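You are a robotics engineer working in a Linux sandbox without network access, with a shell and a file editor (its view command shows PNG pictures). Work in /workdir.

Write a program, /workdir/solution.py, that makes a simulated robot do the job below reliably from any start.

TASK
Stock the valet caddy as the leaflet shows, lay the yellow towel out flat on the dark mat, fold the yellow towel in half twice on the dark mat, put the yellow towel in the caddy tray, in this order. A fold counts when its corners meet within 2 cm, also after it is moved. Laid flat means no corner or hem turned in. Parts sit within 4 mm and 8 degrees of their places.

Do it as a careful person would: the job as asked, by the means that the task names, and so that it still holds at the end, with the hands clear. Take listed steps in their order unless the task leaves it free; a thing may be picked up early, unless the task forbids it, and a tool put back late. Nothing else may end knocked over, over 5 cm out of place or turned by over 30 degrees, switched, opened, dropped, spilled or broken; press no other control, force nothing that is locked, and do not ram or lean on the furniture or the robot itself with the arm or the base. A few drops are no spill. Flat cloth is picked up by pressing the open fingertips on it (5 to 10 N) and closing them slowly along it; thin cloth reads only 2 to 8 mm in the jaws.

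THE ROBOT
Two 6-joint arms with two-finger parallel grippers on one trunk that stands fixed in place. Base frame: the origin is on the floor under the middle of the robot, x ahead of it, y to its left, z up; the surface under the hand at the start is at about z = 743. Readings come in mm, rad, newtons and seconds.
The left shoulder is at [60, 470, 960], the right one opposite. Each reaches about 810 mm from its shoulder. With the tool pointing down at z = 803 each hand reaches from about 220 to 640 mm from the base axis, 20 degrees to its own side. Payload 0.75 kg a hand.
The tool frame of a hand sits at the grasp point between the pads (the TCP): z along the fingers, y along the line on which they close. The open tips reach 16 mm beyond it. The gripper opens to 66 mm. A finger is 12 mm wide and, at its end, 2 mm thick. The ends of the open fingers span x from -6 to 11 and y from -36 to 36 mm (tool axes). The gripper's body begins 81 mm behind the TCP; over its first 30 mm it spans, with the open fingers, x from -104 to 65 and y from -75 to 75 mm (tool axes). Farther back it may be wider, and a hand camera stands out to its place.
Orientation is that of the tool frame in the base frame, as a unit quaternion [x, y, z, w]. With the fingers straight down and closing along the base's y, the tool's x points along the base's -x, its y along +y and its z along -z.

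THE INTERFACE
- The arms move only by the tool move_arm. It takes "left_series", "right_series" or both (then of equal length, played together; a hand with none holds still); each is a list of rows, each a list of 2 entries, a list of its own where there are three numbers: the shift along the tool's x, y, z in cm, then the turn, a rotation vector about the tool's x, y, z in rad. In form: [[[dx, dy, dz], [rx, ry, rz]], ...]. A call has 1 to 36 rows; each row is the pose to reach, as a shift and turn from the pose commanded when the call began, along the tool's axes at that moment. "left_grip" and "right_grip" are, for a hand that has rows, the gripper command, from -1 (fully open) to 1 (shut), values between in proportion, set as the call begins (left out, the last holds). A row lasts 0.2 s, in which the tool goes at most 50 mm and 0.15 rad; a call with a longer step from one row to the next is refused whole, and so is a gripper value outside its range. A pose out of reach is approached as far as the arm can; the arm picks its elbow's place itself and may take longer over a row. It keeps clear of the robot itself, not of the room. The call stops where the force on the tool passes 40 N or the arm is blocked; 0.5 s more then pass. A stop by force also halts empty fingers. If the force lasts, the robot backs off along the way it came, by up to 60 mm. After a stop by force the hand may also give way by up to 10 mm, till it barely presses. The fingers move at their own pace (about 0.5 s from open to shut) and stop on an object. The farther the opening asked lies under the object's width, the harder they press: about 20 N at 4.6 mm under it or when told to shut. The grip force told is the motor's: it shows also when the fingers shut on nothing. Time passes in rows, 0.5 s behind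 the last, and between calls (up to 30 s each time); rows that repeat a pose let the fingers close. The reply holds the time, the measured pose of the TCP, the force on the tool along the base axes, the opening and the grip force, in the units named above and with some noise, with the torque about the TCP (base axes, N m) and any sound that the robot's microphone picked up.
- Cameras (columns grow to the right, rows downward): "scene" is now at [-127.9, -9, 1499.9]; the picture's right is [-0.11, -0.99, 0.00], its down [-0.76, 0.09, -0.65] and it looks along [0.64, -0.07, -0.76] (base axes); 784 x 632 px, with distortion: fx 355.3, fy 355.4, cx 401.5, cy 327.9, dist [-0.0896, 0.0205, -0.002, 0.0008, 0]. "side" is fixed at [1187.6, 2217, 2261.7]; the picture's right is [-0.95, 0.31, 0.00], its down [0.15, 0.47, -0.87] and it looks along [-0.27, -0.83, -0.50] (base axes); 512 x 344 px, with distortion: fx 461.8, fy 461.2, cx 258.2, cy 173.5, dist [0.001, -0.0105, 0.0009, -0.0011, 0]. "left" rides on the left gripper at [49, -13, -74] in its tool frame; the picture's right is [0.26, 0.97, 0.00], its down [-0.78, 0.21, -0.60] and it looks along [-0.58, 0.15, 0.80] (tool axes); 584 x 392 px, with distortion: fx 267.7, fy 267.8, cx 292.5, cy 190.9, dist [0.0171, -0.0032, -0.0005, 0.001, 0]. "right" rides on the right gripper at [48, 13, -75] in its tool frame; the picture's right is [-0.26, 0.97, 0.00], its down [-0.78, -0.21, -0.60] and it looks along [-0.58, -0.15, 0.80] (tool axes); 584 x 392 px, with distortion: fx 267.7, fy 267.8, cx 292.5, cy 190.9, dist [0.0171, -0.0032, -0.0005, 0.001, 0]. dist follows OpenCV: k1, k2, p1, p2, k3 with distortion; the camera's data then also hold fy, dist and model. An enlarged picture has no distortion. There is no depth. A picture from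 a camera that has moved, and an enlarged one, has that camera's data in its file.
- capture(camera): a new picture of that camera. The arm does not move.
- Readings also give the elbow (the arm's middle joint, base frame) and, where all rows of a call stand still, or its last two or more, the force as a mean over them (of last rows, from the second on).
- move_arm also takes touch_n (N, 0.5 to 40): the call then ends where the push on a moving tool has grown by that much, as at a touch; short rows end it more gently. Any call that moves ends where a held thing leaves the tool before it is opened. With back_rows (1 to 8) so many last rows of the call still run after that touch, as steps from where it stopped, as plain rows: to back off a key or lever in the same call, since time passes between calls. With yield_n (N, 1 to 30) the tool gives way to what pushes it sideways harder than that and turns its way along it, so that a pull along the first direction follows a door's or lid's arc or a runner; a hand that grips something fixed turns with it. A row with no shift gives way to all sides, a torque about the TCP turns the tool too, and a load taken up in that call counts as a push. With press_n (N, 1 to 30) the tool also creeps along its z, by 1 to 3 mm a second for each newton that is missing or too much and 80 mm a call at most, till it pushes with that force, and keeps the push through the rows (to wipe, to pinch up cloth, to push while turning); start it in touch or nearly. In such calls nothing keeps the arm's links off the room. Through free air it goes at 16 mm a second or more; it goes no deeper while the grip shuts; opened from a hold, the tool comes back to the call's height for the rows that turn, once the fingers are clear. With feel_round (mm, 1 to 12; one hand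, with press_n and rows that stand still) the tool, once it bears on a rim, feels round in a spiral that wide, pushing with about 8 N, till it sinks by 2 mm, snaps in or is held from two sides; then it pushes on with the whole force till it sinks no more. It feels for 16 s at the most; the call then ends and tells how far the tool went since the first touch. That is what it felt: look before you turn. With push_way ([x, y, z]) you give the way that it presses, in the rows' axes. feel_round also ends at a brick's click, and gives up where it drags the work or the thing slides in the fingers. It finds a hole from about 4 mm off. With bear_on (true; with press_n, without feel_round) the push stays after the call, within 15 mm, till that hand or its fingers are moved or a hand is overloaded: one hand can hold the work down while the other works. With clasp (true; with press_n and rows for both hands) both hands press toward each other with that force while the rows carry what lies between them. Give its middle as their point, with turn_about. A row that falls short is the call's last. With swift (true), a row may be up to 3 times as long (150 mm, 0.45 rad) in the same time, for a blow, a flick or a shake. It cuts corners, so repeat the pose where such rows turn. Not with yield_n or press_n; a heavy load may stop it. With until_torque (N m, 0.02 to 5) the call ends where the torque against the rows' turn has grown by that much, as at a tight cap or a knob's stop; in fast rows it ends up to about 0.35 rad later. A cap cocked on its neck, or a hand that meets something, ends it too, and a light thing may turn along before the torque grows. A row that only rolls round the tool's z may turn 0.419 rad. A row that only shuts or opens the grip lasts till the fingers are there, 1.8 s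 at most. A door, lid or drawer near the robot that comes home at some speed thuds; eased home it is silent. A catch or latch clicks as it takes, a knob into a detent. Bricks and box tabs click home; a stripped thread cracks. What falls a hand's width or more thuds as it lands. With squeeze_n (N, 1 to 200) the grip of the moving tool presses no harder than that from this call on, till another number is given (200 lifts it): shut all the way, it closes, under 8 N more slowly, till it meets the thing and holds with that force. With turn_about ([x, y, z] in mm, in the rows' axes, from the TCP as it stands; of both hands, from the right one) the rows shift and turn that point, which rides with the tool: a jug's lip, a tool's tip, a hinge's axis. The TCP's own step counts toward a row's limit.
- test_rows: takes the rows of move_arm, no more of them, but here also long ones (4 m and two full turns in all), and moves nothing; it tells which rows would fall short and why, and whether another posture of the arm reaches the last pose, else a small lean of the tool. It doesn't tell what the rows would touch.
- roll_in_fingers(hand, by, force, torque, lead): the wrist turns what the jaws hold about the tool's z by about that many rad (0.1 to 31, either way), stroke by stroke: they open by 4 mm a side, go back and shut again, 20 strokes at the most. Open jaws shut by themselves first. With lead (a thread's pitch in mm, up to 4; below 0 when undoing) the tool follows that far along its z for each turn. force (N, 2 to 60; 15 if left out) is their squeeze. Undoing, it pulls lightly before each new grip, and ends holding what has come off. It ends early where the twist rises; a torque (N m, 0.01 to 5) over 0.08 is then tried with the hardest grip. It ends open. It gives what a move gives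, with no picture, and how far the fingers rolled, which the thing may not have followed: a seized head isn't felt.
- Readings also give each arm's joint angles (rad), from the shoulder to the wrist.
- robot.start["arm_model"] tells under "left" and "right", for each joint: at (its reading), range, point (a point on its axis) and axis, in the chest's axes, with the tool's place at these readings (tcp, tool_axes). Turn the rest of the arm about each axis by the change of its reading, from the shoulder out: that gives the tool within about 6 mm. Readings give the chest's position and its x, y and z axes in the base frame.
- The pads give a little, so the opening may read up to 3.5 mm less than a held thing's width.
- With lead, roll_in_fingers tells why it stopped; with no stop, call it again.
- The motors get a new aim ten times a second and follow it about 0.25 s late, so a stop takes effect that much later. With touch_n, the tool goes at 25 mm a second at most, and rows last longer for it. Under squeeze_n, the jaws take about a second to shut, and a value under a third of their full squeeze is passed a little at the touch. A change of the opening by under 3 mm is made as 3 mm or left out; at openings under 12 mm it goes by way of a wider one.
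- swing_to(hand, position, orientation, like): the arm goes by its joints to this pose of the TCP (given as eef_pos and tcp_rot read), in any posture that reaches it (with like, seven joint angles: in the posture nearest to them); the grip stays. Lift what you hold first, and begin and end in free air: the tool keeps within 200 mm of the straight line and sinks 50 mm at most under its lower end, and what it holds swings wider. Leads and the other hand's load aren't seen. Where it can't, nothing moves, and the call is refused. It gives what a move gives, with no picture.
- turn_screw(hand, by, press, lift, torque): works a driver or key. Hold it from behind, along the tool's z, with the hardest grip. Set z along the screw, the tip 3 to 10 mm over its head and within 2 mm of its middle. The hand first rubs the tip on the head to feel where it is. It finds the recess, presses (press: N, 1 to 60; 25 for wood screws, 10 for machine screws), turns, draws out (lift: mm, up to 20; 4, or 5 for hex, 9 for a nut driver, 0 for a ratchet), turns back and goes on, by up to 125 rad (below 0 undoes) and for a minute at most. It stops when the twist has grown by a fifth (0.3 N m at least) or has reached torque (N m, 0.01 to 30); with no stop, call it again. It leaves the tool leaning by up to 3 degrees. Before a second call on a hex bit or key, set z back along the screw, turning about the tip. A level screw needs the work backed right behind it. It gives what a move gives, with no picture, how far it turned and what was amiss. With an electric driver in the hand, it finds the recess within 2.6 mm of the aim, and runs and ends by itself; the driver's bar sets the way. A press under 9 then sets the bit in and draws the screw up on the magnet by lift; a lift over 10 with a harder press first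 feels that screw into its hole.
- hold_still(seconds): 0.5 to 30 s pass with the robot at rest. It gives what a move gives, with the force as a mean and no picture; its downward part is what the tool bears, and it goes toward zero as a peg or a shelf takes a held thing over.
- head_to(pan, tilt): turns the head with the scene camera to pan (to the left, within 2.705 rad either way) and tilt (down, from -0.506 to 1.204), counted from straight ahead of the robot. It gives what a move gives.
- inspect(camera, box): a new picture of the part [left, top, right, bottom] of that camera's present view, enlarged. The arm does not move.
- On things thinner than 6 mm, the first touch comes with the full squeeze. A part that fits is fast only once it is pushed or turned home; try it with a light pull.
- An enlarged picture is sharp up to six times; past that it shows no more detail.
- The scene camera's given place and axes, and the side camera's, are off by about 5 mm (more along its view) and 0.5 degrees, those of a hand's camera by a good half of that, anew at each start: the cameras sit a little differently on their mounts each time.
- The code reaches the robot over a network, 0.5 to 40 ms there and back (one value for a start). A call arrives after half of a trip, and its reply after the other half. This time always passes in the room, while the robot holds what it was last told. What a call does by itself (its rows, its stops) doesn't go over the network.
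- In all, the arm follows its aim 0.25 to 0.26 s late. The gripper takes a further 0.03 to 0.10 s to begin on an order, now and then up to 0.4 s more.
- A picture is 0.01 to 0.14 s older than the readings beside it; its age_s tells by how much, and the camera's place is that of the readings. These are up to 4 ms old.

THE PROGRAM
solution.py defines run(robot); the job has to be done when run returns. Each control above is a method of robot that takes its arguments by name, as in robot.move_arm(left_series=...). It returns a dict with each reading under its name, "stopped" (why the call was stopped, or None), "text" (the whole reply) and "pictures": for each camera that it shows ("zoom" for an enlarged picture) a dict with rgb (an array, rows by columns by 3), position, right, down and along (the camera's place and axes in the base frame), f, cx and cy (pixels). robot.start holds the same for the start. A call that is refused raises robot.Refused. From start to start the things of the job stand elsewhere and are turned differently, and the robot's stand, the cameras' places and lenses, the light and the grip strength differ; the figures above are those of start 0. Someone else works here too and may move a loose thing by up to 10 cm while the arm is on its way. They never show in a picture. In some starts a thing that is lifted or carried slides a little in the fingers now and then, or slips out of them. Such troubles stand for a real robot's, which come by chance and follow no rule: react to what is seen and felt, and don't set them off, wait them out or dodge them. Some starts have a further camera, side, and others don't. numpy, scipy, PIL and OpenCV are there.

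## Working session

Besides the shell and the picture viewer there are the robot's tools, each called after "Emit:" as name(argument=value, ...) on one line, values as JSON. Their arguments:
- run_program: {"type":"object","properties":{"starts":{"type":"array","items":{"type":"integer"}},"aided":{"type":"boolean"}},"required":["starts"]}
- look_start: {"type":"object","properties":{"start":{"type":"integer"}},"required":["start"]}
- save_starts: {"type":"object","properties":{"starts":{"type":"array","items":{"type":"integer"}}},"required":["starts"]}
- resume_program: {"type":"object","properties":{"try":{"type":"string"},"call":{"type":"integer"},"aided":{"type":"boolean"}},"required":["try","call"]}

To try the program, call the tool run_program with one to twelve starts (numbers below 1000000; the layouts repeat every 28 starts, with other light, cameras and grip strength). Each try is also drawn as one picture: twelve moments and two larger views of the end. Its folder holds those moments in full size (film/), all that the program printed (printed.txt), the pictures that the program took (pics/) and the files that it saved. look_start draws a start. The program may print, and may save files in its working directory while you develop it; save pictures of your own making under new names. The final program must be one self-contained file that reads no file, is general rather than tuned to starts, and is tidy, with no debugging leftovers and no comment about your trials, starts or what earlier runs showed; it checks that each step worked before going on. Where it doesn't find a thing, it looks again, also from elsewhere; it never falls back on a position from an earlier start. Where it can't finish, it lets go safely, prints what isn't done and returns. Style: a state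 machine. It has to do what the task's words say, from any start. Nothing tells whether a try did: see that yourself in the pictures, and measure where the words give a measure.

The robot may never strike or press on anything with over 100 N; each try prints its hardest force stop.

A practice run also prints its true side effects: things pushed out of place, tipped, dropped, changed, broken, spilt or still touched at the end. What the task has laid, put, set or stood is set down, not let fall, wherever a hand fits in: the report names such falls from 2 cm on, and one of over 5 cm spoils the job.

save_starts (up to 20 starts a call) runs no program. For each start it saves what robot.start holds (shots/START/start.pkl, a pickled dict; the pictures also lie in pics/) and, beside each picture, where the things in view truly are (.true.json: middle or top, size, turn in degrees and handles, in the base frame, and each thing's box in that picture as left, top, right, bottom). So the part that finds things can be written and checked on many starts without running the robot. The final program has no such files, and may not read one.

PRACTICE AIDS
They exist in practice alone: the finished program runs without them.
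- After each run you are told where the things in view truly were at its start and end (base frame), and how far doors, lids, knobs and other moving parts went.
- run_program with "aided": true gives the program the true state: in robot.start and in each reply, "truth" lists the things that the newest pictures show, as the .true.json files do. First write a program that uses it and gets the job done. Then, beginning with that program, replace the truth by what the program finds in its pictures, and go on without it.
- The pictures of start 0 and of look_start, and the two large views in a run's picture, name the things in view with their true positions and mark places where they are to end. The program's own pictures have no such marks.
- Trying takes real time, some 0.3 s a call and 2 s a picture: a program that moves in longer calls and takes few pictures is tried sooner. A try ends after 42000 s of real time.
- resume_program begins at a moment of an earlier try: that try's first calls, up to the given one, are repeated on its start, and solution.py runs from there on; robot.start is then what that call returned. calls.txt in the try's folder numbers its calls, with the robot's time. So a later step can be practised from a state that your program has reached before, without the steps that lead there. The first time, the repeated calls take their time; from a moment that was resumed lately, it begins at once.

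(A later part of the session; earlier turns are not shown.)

View /workdir/view/a.png

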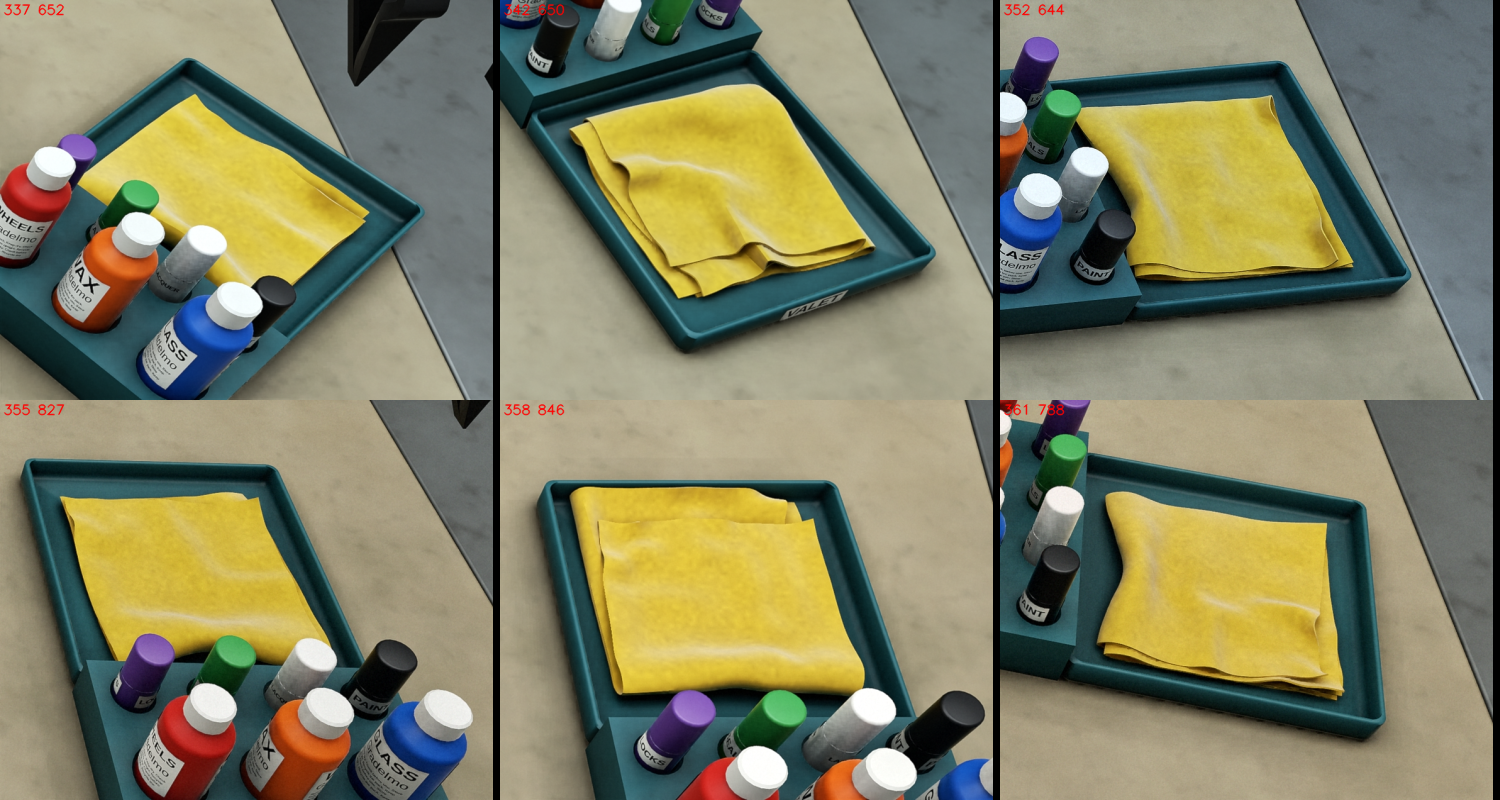

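```bash
cd /workdir; wc -l src/*.py; cat src/90_towel_job.py
```

```text
    32 src/00_head.py
   183 src/10_geometry.py
   347 src/20_arm.py
   140 src/30_calibration.py
   293 src/40_kit.py
   239 src/50_handling.py
   231 src/60_towel.py
   362 src/70_cloth.py
   231 src/80_stock.py
   460 src/90_towel_job.py
    35 src/95_run.py
  2553 total
EASY_REACH = np.array([428.0, 0.0])         # both hands reach the near and far hem of a towel that lies here
FOLDING = [(190, 170), (146, 110), (118, 92)]    # the fingertips' way: short of the other end, and height
OVERLAP = np.array([0.0, 0.0])              # a corner is laid so far beyond the one under it, as the layers creep
RIDGE_OPENING = 50.0
STRIP = np.tile([WHOLE, HALF], 2)
END_INSET, END_PITCH, END_TILT = 24.0, 0.6, 0.0
ASIDE = 0.52                                # the left hand's tilt that makes room for the right


class Job(Stocking):
    """The further states, which spread, fold and stow the towel."""

    def __init__(self, robot):
        super().__init__(robot)
        self.towel = None       # its outline as last seen
        self.left_at = None     # where it was last put down
        self.shunned = None     # a point at which it has no corner to be taken
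        self.layered = False    # whether its corners may lie on one another
        self.turns = {}         # for each hand that holds a corner, the yaw at which to lay it
        self.lip = False        # whether its far hem was left standing up
        self.inset = HEM_INSET  # how far from its corners that hem was held
        self.spreads = 0        # how often it has been spread since it was opened out

    def free_near(self, spot, room=SIDE / 2 + 92):
        """The point nearest to a spot that leaves some room between itself and the stocked caddy."""
        return np.array([spot[0], max([spot[1]] + [foot[1] + room for _, foot in self.standing()])])

    def on_mat_near(self, spot):
        """The like, for the middle of the towel when it is to lie wholly on the mat."""
        play = MAT_HALF - SIDE / 2 - [9, 12]
        return np.clip(self.free_near(spot), self.mat.origin - play, self.mat.origin + play)

    def on_mat(self, outline):
        return bool(np.all(np.abs(self.mat.local(outline.border)) < MAT_HALF + 2 * FRINGE))

    def seek_towel(self):
        spots = [self.left_at] * (self.left_at is not None) + list(self.mat.world([[100, 370], [0, 0], [0, -400]]))
        for spot in spots:
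            self.towel = scan(self.rig, self.rig.arms, spot, 430 if self.towel else 330)
            if len(self.towel.border):
                self.left_at = self.towel.middle
                return self.towel
        raise Trouble("the towel is not to be seen")

    def find_towel(self):
        """Looks at the towel and decides what it needs next."""
        for arm in self.rig.arms:
            arm.obstacles = self.standing()
        outline, lipped, self.lip = self.seek_towel(), self.lip, False
        towel('scan')  # dev
        if abs(outline.box()[0].yaw) > 0.5 or not outline.measures(WHOLE, 90, 25, 90):
            return State.DRAW_OUT
        if outline.is_flat() and abs(outline.box()[0].yaw) < 0.2:
            return State.FOLD_ONCE if self.on_mat(outline) else State.SHIFT
        if lipped and outline.measures(WHOLE, 32, 12, 24):
            return State.TURN_BACK
        return State.SPREAD if outline.flaw(*NEAR_HEM) < 40 and self.spreads < 4 else State.DRAW_OUT

    def corner_pinch(self, arm, corner, inward, along, turn, laid_yaw, slide=STILL):
        """The place at which to pinch near a corner, so that the hand has about the laid yaw
        once it has made a turn."""
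        middle = corner + (FLAP + PINCH_OPENING / 2) * inward + HEM_INSET * along
        return pinch_place(arm, middle, inward, self.level_at(middle) + 1.5, laid_yaw - turn, stroke=slide)

    def draw_out(self):
        """Hangs the towel from its best corner and draws it out along the bench."""
        rig, (left, right) = self.rig, self.rig.arms
        inner, scale = (self.towel.middle, 40) if self.shunned is None else (self.shunned, 8)
        for corner in sorted(self.towel.corners(), key=lambda corner: corner.flaw - length(corner.point - inner) / scale):
            along, inward = sorted(corner.ways, key=lambda way: way @ across(corner.inward))
            turn = wrap(-math.pi / 4 - bearing(inward))
            slides = [-45 * along - 25 * inward, -45 * along, -70 * inward] * self.layered + [STILL]
            pinches = ((self.corner_pinch(left, corner.point, inward, along, turn, -0.7 * math.pi, slide), slide) for slide in slides)
            place, slide = next(((place, slide) for place, slide in pinches if place), (None, None))
            if place:
                break
        else:
            return self.fetch()
        trace('corner', corner.point, corner.flaw, corner.parts, place.yaw, turn, 'slide', slide)  # dev
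        rig.rest(right)
        self.shunned = place.tip[:2]
        if not pinch(rig, left, place, slide):
            raise Trouble("the fingers did not catch the towel")
        drop = math.sqrt(2) * SIDE - 40
        start = np.array([max(self.mat.origin[0] - 120, 325), max(self.mat.origin[1] - 170, -160)])
        yaw = min(place.yaw + turn + 2 * math.pi * np.arange(-1, 2), key=lambda yaw: abs(yaw + 0.7))
        self.left_at, self.shunned, self.spreads = np.array([start[0], 180.0]), None, 0
        lead(rig, {left: [at(place.tip[:2] + 50 * corner.inward, MAT_Z + drop + 25)]}, speed=160)
        lead(rig, {left: [at(start, MAT_Z + drop + 25)]}, {left: yaw}, pause=4)
        lead(rig, {left: [[start[0], y, MAT_Z + z] for y, z in ((start[1] + 100, drop - 40), (290, 50), (350, 25))]})
        towel('kite')  # dev
        return State.DOUBLE

    def fetch(self):
        """Brings a towel whose corners the left hand does not reach to the middle."""
        rig, outline = self.rig, self.towel
        points = outline.border + 35 * unit(outline.middle - outline.border)
        arm = min(rig.arms, key=lambda arm: length(outline.middle - arm.shoulder[:2]))
        middle = min([outline.middle, *points], key=lambda point: max(length(point - arm.shoulder[:2]), 580))
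        rig.rest(rig.other(arm))
        places = [pinch_place(arm, middle, across(heading(yaw)), CLOTH_Z + 8, yaw)
                  for yaw in arm.azimuth(middle) + np.arange(-2.4, 2.5, 0.4)]
        if not pinch(rig, arm, max(filter(None, places), default=None,
                                   key=lambda place: clearance(place, PINCH_OPENING, self.standing()))):
            raise Trouble("the fingers did not catch the towel")
        self.lay_down([arm])
        return State.FIND_TOWEL

    def double(self):
        """Takes the towel's trailing corner with the other hand and lays the towel down
        doubled, so that a corner next to the first one stands out on top."""
        rig, (left, right) = self.rig, self.rig.arms
        held = left.place.tip[:2]
        outline = glance(rig, right, held - 1.15 * SIDE * LEFTWARD)
        tip = outline.border[length(outline.border - held).argmax()]
        near = outline.border[length(outline.border - tip) < 80]
        inward = unit(unit(near - tip).sum(0))
        trace('tip', tip, length(tip - held), inward, [(c.point, c.flaw) for c in outline.corners()[:1]])  # dev
        self.layered = bool(length(tip - held) < 1.05 * SIDE)
        if self.layered:
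            raise Trouble("the towel is not held by a corner")
        for middle, way in ((tip + 56 * inward - 13 * across(inward), inward), (tip + 35 * inward, across(inward))):
            if pinch(rig, right, pinch_place(right, middle, way, self.level_at(middle) + 1.5, 0.3)):
                break
        else:
            raise Trouble("the fingers did not catch the towel")
        drop, width = 0.72 * SIDE, span(rig) - 2
        end = np.array([DECK_X + drop + 125, max(self.mat.origin[1] + 55, -90)])
        track = laying(end, AHEAD, drop, 70.0, 24.0)
        lifted = at(between_hands(rig) - 50 * LEFTWARD, track[0, 2])
        self.left_at = end - 80 * AHEAD
        lead(rig, abreast(rig, [lifted, track[0] + [45, 10, 0]], width),
             {right: right.place.yaw + wrap(math.pi / 2 - bearing(inward))})
        width = stretch(rig, 365.0)
        lead(rig, abreast(rig, track[:1], width), pause=3)
        towel('hang1')  # dev
        lead(rig, abreast(rig, track[1:], width), speed=110)
        unpinch(rig, {right: -LEFTWARD})
        towel('triangle')  # dev
        return State.TAKE_SECOND

    def take_second(self):
        """Takes the corner next to the one that the left hand holds."""
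        rig, (left, right) = self.rig, self.rig.arms
        held = left.place.tip[:2]
        outline = glance(rig, right, held - [0.65 * SIDE, 0.65 * SIDE])
        corners = [corner for corner in outline.corners() if 0.72 < length(corner.point - held) / SIDE < 1.06]
        trace('second', [(c.point, c.flaw, length(c.point - held)) for c in corners[:2]])  # dev
        if not corners or corners[0].flaw > 8:
            raise Trouble("no second corner of the towel stands out")
        corner = corners[0]
        along, inward = sorted(corner.ways, key=lambda way: -way @ (held - corner.point))
        turn = -bearing(inward)
        place, laid_yaw = self.corner_pinch(right, corner.point, inward, along, turn, math.pi / 2), left.place.yaw + math.pi / 4
        if length(corner.point - held) < 270:
            lead(rig, {left: [left.place.tip + 10 * UP]}, tilts={left: 0.5}, speed=10)
        if not pinch(rig, right, place):
            raise Trouble("the fingers did not catch the towel")
        self.turns = {left: laid_yaw, right: place.yaw + turn}
        return State.OPEN_OUT

    def open_out(self):
        """Lifts the towel by the two corners and lays it out toward the robot."""
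        rig, middle = self.rig, self.on_mat_near(EASY_REACH)
        track = laying(middle - (SIDE / 2 - 54) * AHEAD, -AHEAD, SIDE - 60, 60.0, 22.0)
        top, width = track[0, 2], min(span(rig), SIDE - 2 * HEM_INSET - 20)
        way = unit((rig.left.place.tip - rig.right.place.tip)[:2])
        self.left_at = middle
        lead(rig, abreast(rig, [at(between_hands(rig) + 60 * AHEAD, top)], width, way))
        lead(rig, abreast(rig, [at(middle, top)], width), self.turns)
        width = stretch(rig, SIDE - HEM_INSET)
        lead(rig, abreast(rig, track[:1], width), pause=4)
        lead(rig, abreast(rig, track[1:], width), speed=110)
        towel('laid2'); trace('span', span(rig), width)  # dev
        unpinch(rig, {arm: -AHEAD + 0.2 * arm.side * LEFTWARD for arm in rig.arms})
        return State.FIND_TOWEL

    def turn_over(self, hem, depth, layers, middle):
        """Takes a hem with one fingertip of each hand standing so deep within it, on so many
        layers, and lays the towel out around a middle with that hem on the other side. Returns
        where the fingertips are to let go."""
        rig, way, places = self.rig, AHEAD if hem == NEAR_HEM else -AHEAD, {}
        corners, inward = self.towel.hem(*hem)
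        sweep, grasp = np.sign(depth) * inward, abs(depth)
        for arm, corner, other in zip(rig.arms, corners, corners[::-1]):
            held = corner + (FRINGE + depth) * inward + self.inset * unit(other - corner)
            places[arm] = scoop_place(arm, held, sweep, self.level_at(held), layers, -arm.side * math.pi / 2)
        hover(rig, places, SCOOP_OPENING)
        for arm, place in places.items():
            scoop(rig, arm, place, sweep)
            if not has_cloth(arm):
                raise Trouble("the fingers did not catch the towel's hem")
        self.left_at = middle
        track = laying(middle + (SIDE / 2 - grasp) * way, way, SIDE - grasp, 50.0, 10.0)
        width = hoist(rig, inward, at([EASY_REACH[0], middle[1]], track[0, 2]), wrap(bearing(way) - bearing(inward)))
        if hem == FAR_HEM:
            width = stretch(rig, SIDE - self.inset)
        lead(rig, abreast(rig, track[:1], width), pause=4)
        lead(rig, abreast(rig, track[1:], width), speed=110)
        towel('laid')  # dev
        return abreast(rig, at(track[-1], CLOTH_Z + 5), width)

    def spread(self):
        """Turns the towel over by its near hem, so that what was tucked under comes to lie on top.
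        The scooped hem keeps a crease and is left standing up as a lip."""
        self.spreads += 1
        self.inset = 22.0 + min(self.towel.raggedness(NEAR_HEM, 60) / 2, 18)
        unroll(self.rig, self.turn_over(NEAR_HEM, HEM_GRASP, 1, self.on_mat_near(EASY_REACH).clip([0, -25], [413, 25])), AHEAD)
        self.lip = True
        return State.FIND_TOWEL

    def turn_back(self):
        """Turns the towel over onto the mat by the lip, which bends the crease out of it."""
        self.turn_over(FAR_HEM, -8.0, 0, self.on_mat_near(EASY_REACH))
        let_lie(self.rig, dict.fromkeys(self.rig.arms, -AHEAD), 20.0)
        return State.FIND_TOWEL

    def shift(self):
        """Draws the flat towel wholly onto the mat."""
        rig, middle = self.rig, self.towel.box()[0].origin
        self.left_at = self.on_mat_near(self.mat.origin + 0.8 * (self.on_mat_near(EASY_REACH) - self.mat.origin))
        stroke = self.left_at - middle
        arm = min(rig.arms, key=lambda arm: length(middle + 100 * unit(stroke) - arm.shoulder[:2]))
        places = (pinch_place(arm, middle + ahead * unit(stroke), across(unit(stroke)), CLOTH_Z, arm.azimuth(middle), stroke=stroke)
                  for ahead in (110, 80, 50, 20))
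        rig.rest(rig.other(arm))
        with Drag(rig, arm, next(filter(None, places), None), PINCH_OPENING) as drag:
            drag.to(drag.spot + stroke)
        return State.FIND_TOWEL

    def fold_once(self):
        """Pinches the towel up along its middle, so that its halves fall together, and lays it
        down with its ends near and far and its open side to the right."""
        rig, corners = self.rig, self.towel.quad()
        near_end = max(DECK_X + 105, self.mat.origin[0] - MAT_HALF[0] + 25)
        end = self.free_near([near_end + SIDE / 2, max(-40, self.mat.origin[1] - 50)], 244.0).clip(None, [math.inf, 0])
        sides = corners[:2].mean(0), corners[2:].mean(0)
        line = unit(sides[0] - sides[1])
        c = towel('before'); Dev.before = c; trace('ERR true', corners.mean(0) - c[:, :2].mean(0))  # dev
        pinch_together(rig, {arm: pinch_place(arm, side - arm.side * 50 * line, across(line), CLOTH_Z, -math.pi / 2)
                             for arm, side in zip(rig.arms, sides)}, RIDGE_OPENING)
        track, tilts = skimming(end, LEFTWARD, SIDE / 2 - 14), {rig.left: 0.25}
        self.left_at, self.shunned, self.layered = end - SIDE / 6 * LEFTWARD, end, True
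        width = hoist(rig, STILL, at(end - 60 * LEFTWARD, track[0, 2] + 10), wrap(math.pi - bearing(line)), tilts)
        lead(rig, abreast(rig, track[:1], width, -AHEAD), tilts=tilts, speed=80, pause=3)
        towel('hung'); trace('ERR end', end, rig.left.place.tip, rig.right.place.tip); jaws(rig, rig.left); jaws(rig, rig.right)  # dev
        lead(rig, abreast(rig, track[1:], width, -AHEAD), tilts=tilts, speed=80)
        towel('fold1')  # dev
        let_lie(rig, dict.fromkeys(rig.arms, 0.5 * LEFTWARD))
        self.withdraw()
        return State.MATCH_ONCE

    def match_once(self):
        """Lays the upper half's edge on the lower half's at both ends. Slack would push it out
        again, and is therefore drawn round the crease."""
        rig, arm, level = self.rig, self.rig.right, MAT_Z + 2 * LAYER
        rig.rest(rig.left)
        trace('FOLD turned', fold_dist(towel('turned')))  # dev
        if not self.seek_towel().measures(STRIP, 45, 25, 35):
            raise Trouble("the first fold is not even")
        rig.rest(rig.left)
        for number in (NEAR_RIGHT, FAR_RIGHT):
            corner, outwards = self.towel.corner(number)
            side, end = sorted(outwards, key=lambda way: way @ LEFTWARD)
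            slack = match_edges(rig, arm, over_corner(arm, corner, outwards, level), side[None], 0.0)[0]
            towel('swept')  # dev
            by_crease = drag_place(arm, at(corner - 60 * end - (SIDE / 2 - 40) * side, level), arm.place.yaw, slack)
            if slack > 8 and by_crease:
                with Drag(rig, arm, by_crease) as drag:
                    drag.to(drag.spot - (slack - 2) * side, tries=3)
                trace('VARIANT slack', round(slack)); towel('matched')  # dev
        if not self.seek_towel().measures(STRIP, 25, 25, 30):
            raise Trouble("the first fold is not even")
        return State.FOLD_AGAIN

    def take_end(self):
        """Scoops up both layers of the folded towel's near end; returns how far each hand holds it
        from its corner, inward and to the left."""
        rig, (left, right), offsets = self.rig, self.rig.arms, {}
        corners, inward = self.towel.hem(*NEAR_HEM)
        corners = dict(zip(rig.arms, corners))

        def place(arm, attempt=0):
            inset, tilt, more_dip = (-20, ASIDE, 0.05) if arm is left else (END_INSET, END_TILT, 0.0)
            grasp = END_GRASP + 4 * attempt
            held = corners[arm] + (FRINGE + grasp) * inward + inset * across(inward)
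            return scoop_place(arm, held, inward, MAT_Z, 2, -math.pi / 2, tilt, grasp, more_dip + 0.03 * attempt)

        hover(rig, {arm: place(arm) for arm in rig.arms}, SCOOP_OPENING)
        for arm, least, most in ((right, 2.3, 8.5), (left, 1.2, 20.0)):
            for attempt in range(3):
                held = scoop(rig, arm, place(arm, attempt), inward, END_GRASP + 4 * attempt)
                trace('ERR scooped', arm.name, arm.width)  # dev
                if least < arm.width < most:
                    break
            if not has_cloth(arm):
                raise Trouble("the fingers did not catch the towel's end")
            offsets[arm] = Frame(corners[arm], bearing(inward)).local(held)
        return offsets

    def fold_again(self):
        """Lifts the near end and draws it back till the far one is in easy reach; then lays it on that one."""
        rig, (left, right), corners = self.rig, self.rig.arms, self.towel.quad()
        way = unit(np.array([1, -1, -1, 1]) @ corners)
        offsets = self.take_end()
        width, line = 0.99 * span(rig), unit((left.place.tip - right.place.tip)[:2])
        ahead = max(EASY_REACH[0], self.mat.origin[0] - 42) - between_hands(rig)[0]
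        far_end = Frame(between_hands(rig) + ahead * way, bearing(way))
        track = [at(far_end.world([-back, 0]), MAT_Z + height) for back, height in [(ahead - 10, 70)] + FOLDING]
        self.left_at, self.shunned = far_end.world([-SIDE / 4, 0]), far_end.world([-SIDE / 2, SIDE / 4])
        towel('held'); trace('ERR held', *offsets.values(), [arm.width for arm in rig.arms])  # dev
        lead(rig, abreast(rig, track[:2], width, line), tilts={left: ASIDE}, speed=90, pause=2)
        towel('pulled')  # dev
        guess = far_end.world([25, -width / 2 - offsets[right][1]])
        for tilt, stops in ((-0.22, track[2:]), (-0.36, [track[-1] - at(15 * across(way), 0.0)])):
            lead(rig, abreast(rig, stops, width, line), tilts={left: ASIDE, right: tilt}, speed=90, pause=3)
            view = rig.look(right)
            under = Outline([view], guess, 200).corner_near(guess, [-way, across(way)])
            keep('lower', view, guess=guess, side=-1); trace('ERR lower', guess, under)  # dev
            if under is not None:
                break
        else:
            raise Trouble("the towel's far end is not to be seen")
        spot = Frame(under, far_end.yaw).world(offsets[right] * [-1, 1] + OVERLAP)
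        ends = {arm: at(spot + shift, MAT_Z + 4 * LAYER + 7)
                for arm, shift in ((right, 0), (left, (offsets[right] - offsets[left])[0] * way + width * across(way)))}
        yaw = far_end.yaw - math.pi / 2
        shy = 0.13 * (clearance(Place(np.zeros(3), yaw).with_tip(ends[right]), SCOOP_OPENING, right.obstacles) < 6)
        lead(rig, {arm: [end + at(-75 * way, 58.0), end + at(-45 * way, 30.0), end + 6 * UP] for arm, end in ends.items()},
             dict.fromkeys(ends, yaw), {left: ASIDE + shy, right: shy + END_TILT}, {right: -END_PITCH * way}, speed=70, pause=2)
        for _ in range(2):
            rig.go({arm: arm.place.with_tip(end) for arm, end in ends.items()}, speed=30, pause=2)
        towel('placed'); trace('ERR tips', *[arm.place.tip - end for arm, end in ends.items()])  # dev
        let_lie(rig, dict.fromkeys(ends, way))
        self.withdraw()
        return State.MATCH_AGAIN

    def match_again(self):
        """Strokes the top corner flat and lays it on the others."""
        rig, level = self.rig, MAT_Z + 4 * LAYER
        if not self.seek_towel().measures(HALF, 35, 35, 40) or self.towel.seam() > 0.22:
            raise Trouble("the second fold is not even")
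        trace('FRAME', self.towel.box()[0].yaw); trace('FOLD rough', fold_dist(towel('rough')))  # dev
        rig.rest(rig.left)
        corner, outwards = self.towel.corner(FAR_RIGHT)
        smooth(rig, rig.right, corner, unit([2, 1] @ outwards), level)
        towel('smoothed')  # dev
        if VARIANT(self) % 2: match_edges(rig, rig.right, over_corner(rig.right, corner, outwards, level), outwards, -3.0)  # dev
        even = self.seek_towel().measures(HALF, 30, 25, 30)
        trace('FRAME', self.towel.box()[0].yaw); trace('FOLD2', fold_dist(towel('fold2')))  # dev
        if not even:
            raise Trouble("the second fold is not even")
        return State.STOW

    def withdraw(self):
        """Raises both hands and parts them."""
        self.rig.go({arm: arm.within_reach(arm.place.at_height(HOVER_Z).shifted([-20, 90 * arm.side, 0]))
                     for arm in self.rig.arms})

    def stowings(self, held, inward):
        """The ways to take the folded towel at a point and draw it over a rim squarely into the tray,
        the best first: the hand's first and last place and the way in which it goes to the last."""
        arm, packet = self.rig.right, Frame(self.towel.quad().mean(0), bearing(inward) - math.pi / 2)
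        for quarters, roll in itertools.product((2, 3, 1), (-math.pi / 2, math.pi / 2)):
            grip = scoop_place(arm, held, inward, MAT_Z, 4, roll, grasp=STACK_GRASP)
            laid = Frame(self.caddy.world(TRAY_MIDDLE), self.caddy.yaw + quarters * math.pi / 2)
            end, way = laid.world(packet.local(held) - [0, 11]), -across(heading(laid.yaw))
            corners_hidden = abs(wrap(laid.yaw - 2.1 - arm.azimuth(end))) > 2.5
            if grip is None or corners_hidden or over_rim(end, way)[0, 0] < DECK_X + 45:
                continue
            yaw = arm.azimuth(end) + wrap(grip.yaw + laid.yaw - packet.yaw - arm.azimuth(end))
            last = Place(np.zeros(3), yaw, grip.tilt * heading(yaw)).with_tip(at(end, TRAY_Z + 14))
            gap = min(clearance(place, SCOOP_OPENING, arm.obstacles) for place in (last, last.shifted(at(10 * way, 20.0))))
            if gap > 5 and abs(yaw - arm.azimuth(end)) < 2.2 and arm.reaches(last, last.shifted(at(25 * way, 30.0))):
                trace('LAID', quarters, roll, laid.yaw - packet.yaw + self.towel.box()[0].yaw, 0)  # dev
                yield grip, last, way

    def stow(self):
        """Takes the folded towel by the crease that wraps all its layers and draws it over the rim into the tray."""
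        rig, arm = self.rig, self.rig.right
        rig.rest(rig.left)
        self.locate_caddy()
        corners, inward = self.towel.hem(*NEAR_HEM)
        place, last, way = next(self.stowings(np.mean(corners, 0) + STACK_GRASP * inward, inward), [None] * 3)
        if place is None:
            raise Trouble("the folded towel or the tray is out of reach")
        held = scoop(rig, arm, place, inward, STACK_GRASP)
        if not has_cloth(arm):
            raise Trouble("the fingers did not catch the folded towel")
        trace('FOLD held', fold_dist(towel('held3')), arm.width, place.tilt)  # dev
        drop, tilts = STACK_DROP, {arm: place.tilt}
        track = over_rim(last.tip[:2], way)
        high = HOLE_Z + BOTTLE.height + drop + 45
        self.left_at, self.shunned = self.caddy.world(TRAY_MIDDLE), track[-1, :2] - SIDE / 4 * across(way)
        lead(rig, {arm: [at(held + 20 * inward, MAT_Z + 0.5 * drop), at(held + 0.6 * drop * inward, MAT_Z + drop),
                         at(held + 0.6 * drop * inward, high)]}, tilts=tilts, speed=90)
        lead(rig, {arm: [at(track[0], high)]}, {arm: last.yaw}, tilts, speed=100)
        lead(rig, {arm: track[:1]}, tilts=tilts, pause=3)
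        lead(rig, {arm: track[1:]}, tilts=tilts, speed=70)
        trace('FOLD in', fold_dist(towel('in'))); jaws(rig, arm)  # dev
        let_lie(rig, {arm: 0.6 * way})
        return State.CHECK_TRAY

    def check_tray(self):
        """Lays the top corner, which creeps as the towel is moved, on the others again."""
        rig, arm = self.rig, self.rig.right
        self.towel = scan(rig, [arm], self.left_at, 330)
        c = towel('tray'); trace('TRAY', self.caddy.local(self.towel.middle) - TRAY_MIDDLE, fold_dist(c))  # dev
        if self.towel.measures(HALF, 45, 35, 50):
            number = length(self.towel.quad() - self.shunned).argmax()
            corner, outwards = self.towel.corner(number)
            match_edges(rig, arm, over_corner(arm, corner, outwards, TRAY_Z + 4 * LAYER), outwards, -4.0)
            self.towel = scan(rig, [arm], self.left_at, 330)
            trace('FINAL', fold_dist(towel('tidied')))  # dev
        if not self.towel.measures(HALF, 45, 35, 50):
            raise Trouble("the towel does not lie folded in the tray")
        rig.rest(arm)
        return State.DONE

    def lay_down(self, holders):
        """Puts down the towel, however it hangs from the hands, where both reach it."""
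        rig = self.rig
        if len(holders) == 2 and span(rig) < 200:
            rig.stay([holders.pop()], 3, opening=SCOOP_OPENING)
        for arm in set(rig.arms) - set(holders):
            rig.rest(arm)
        drop = SIDE if len(holders) == 2 else 1.3 * SIDE
        yaws = {arm: np.clip(arm.place.yaw, *arm.azimuth(EASY_REACH) + np.array([-2.0, 2.0])) for arm in holders}
        width = min(span(rig), SIDE - 2 * HEM_INSET) * (len(holders) - 1)
        track = np.array([at(EASY_REACH + [x, 0], MAT_Z + z) for x, z in ((170, drop + 30), (150, 0.8 * drop), (-110, 15))])
        self.left_at, self.shunned = EASY_REACH, track[-1, :2]
        lead(rig, {arm: [at(arm.place.tip, track[0, 2]), *abreast(rig, track, width)[arm]] for arm in holders}, yaws)
        let_lie(rig, {arm: -AHEAD for arm in holders})

    def let_go(self):
        """Puts down whatever the hands hold."""
        super().let_go()
        holders = [arm for arm in self.rig.arms if has_cloth(arm)]
        if any(arm.place.tip[2] > MAT_Z + 45 for arm in holders):
            self.lay_down(holders)
        elif holders:
            self.shunned = holders[0].place.tip[:2]
            let_lie(self.rig, {arm: STILL for arm in holders})

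    def recover(self):
        """Lets go with care; failing that, lowers the hands that hold the towel where they are and opens them."""
        for _ in range(2):
            with suppress(Trouble):
                return self.let_go()
        for arm in self.rig.arms:
            if not arm.load:
                with suppress(Trouble):
                    self.rig.move({arm: arm.within_reach(arm.place.at_height(min(arm.place.point[2], HOVER_Z)))}, speed=60)
                with suppress(Trouble):
                    self.rig.stay([arm], 3, opening=SCOOP_OPENING)

    def stand_clear(self):
        for arm in self.rig.arms:
            with suppress(Trouble):
                self.rig.rest(arm)
```

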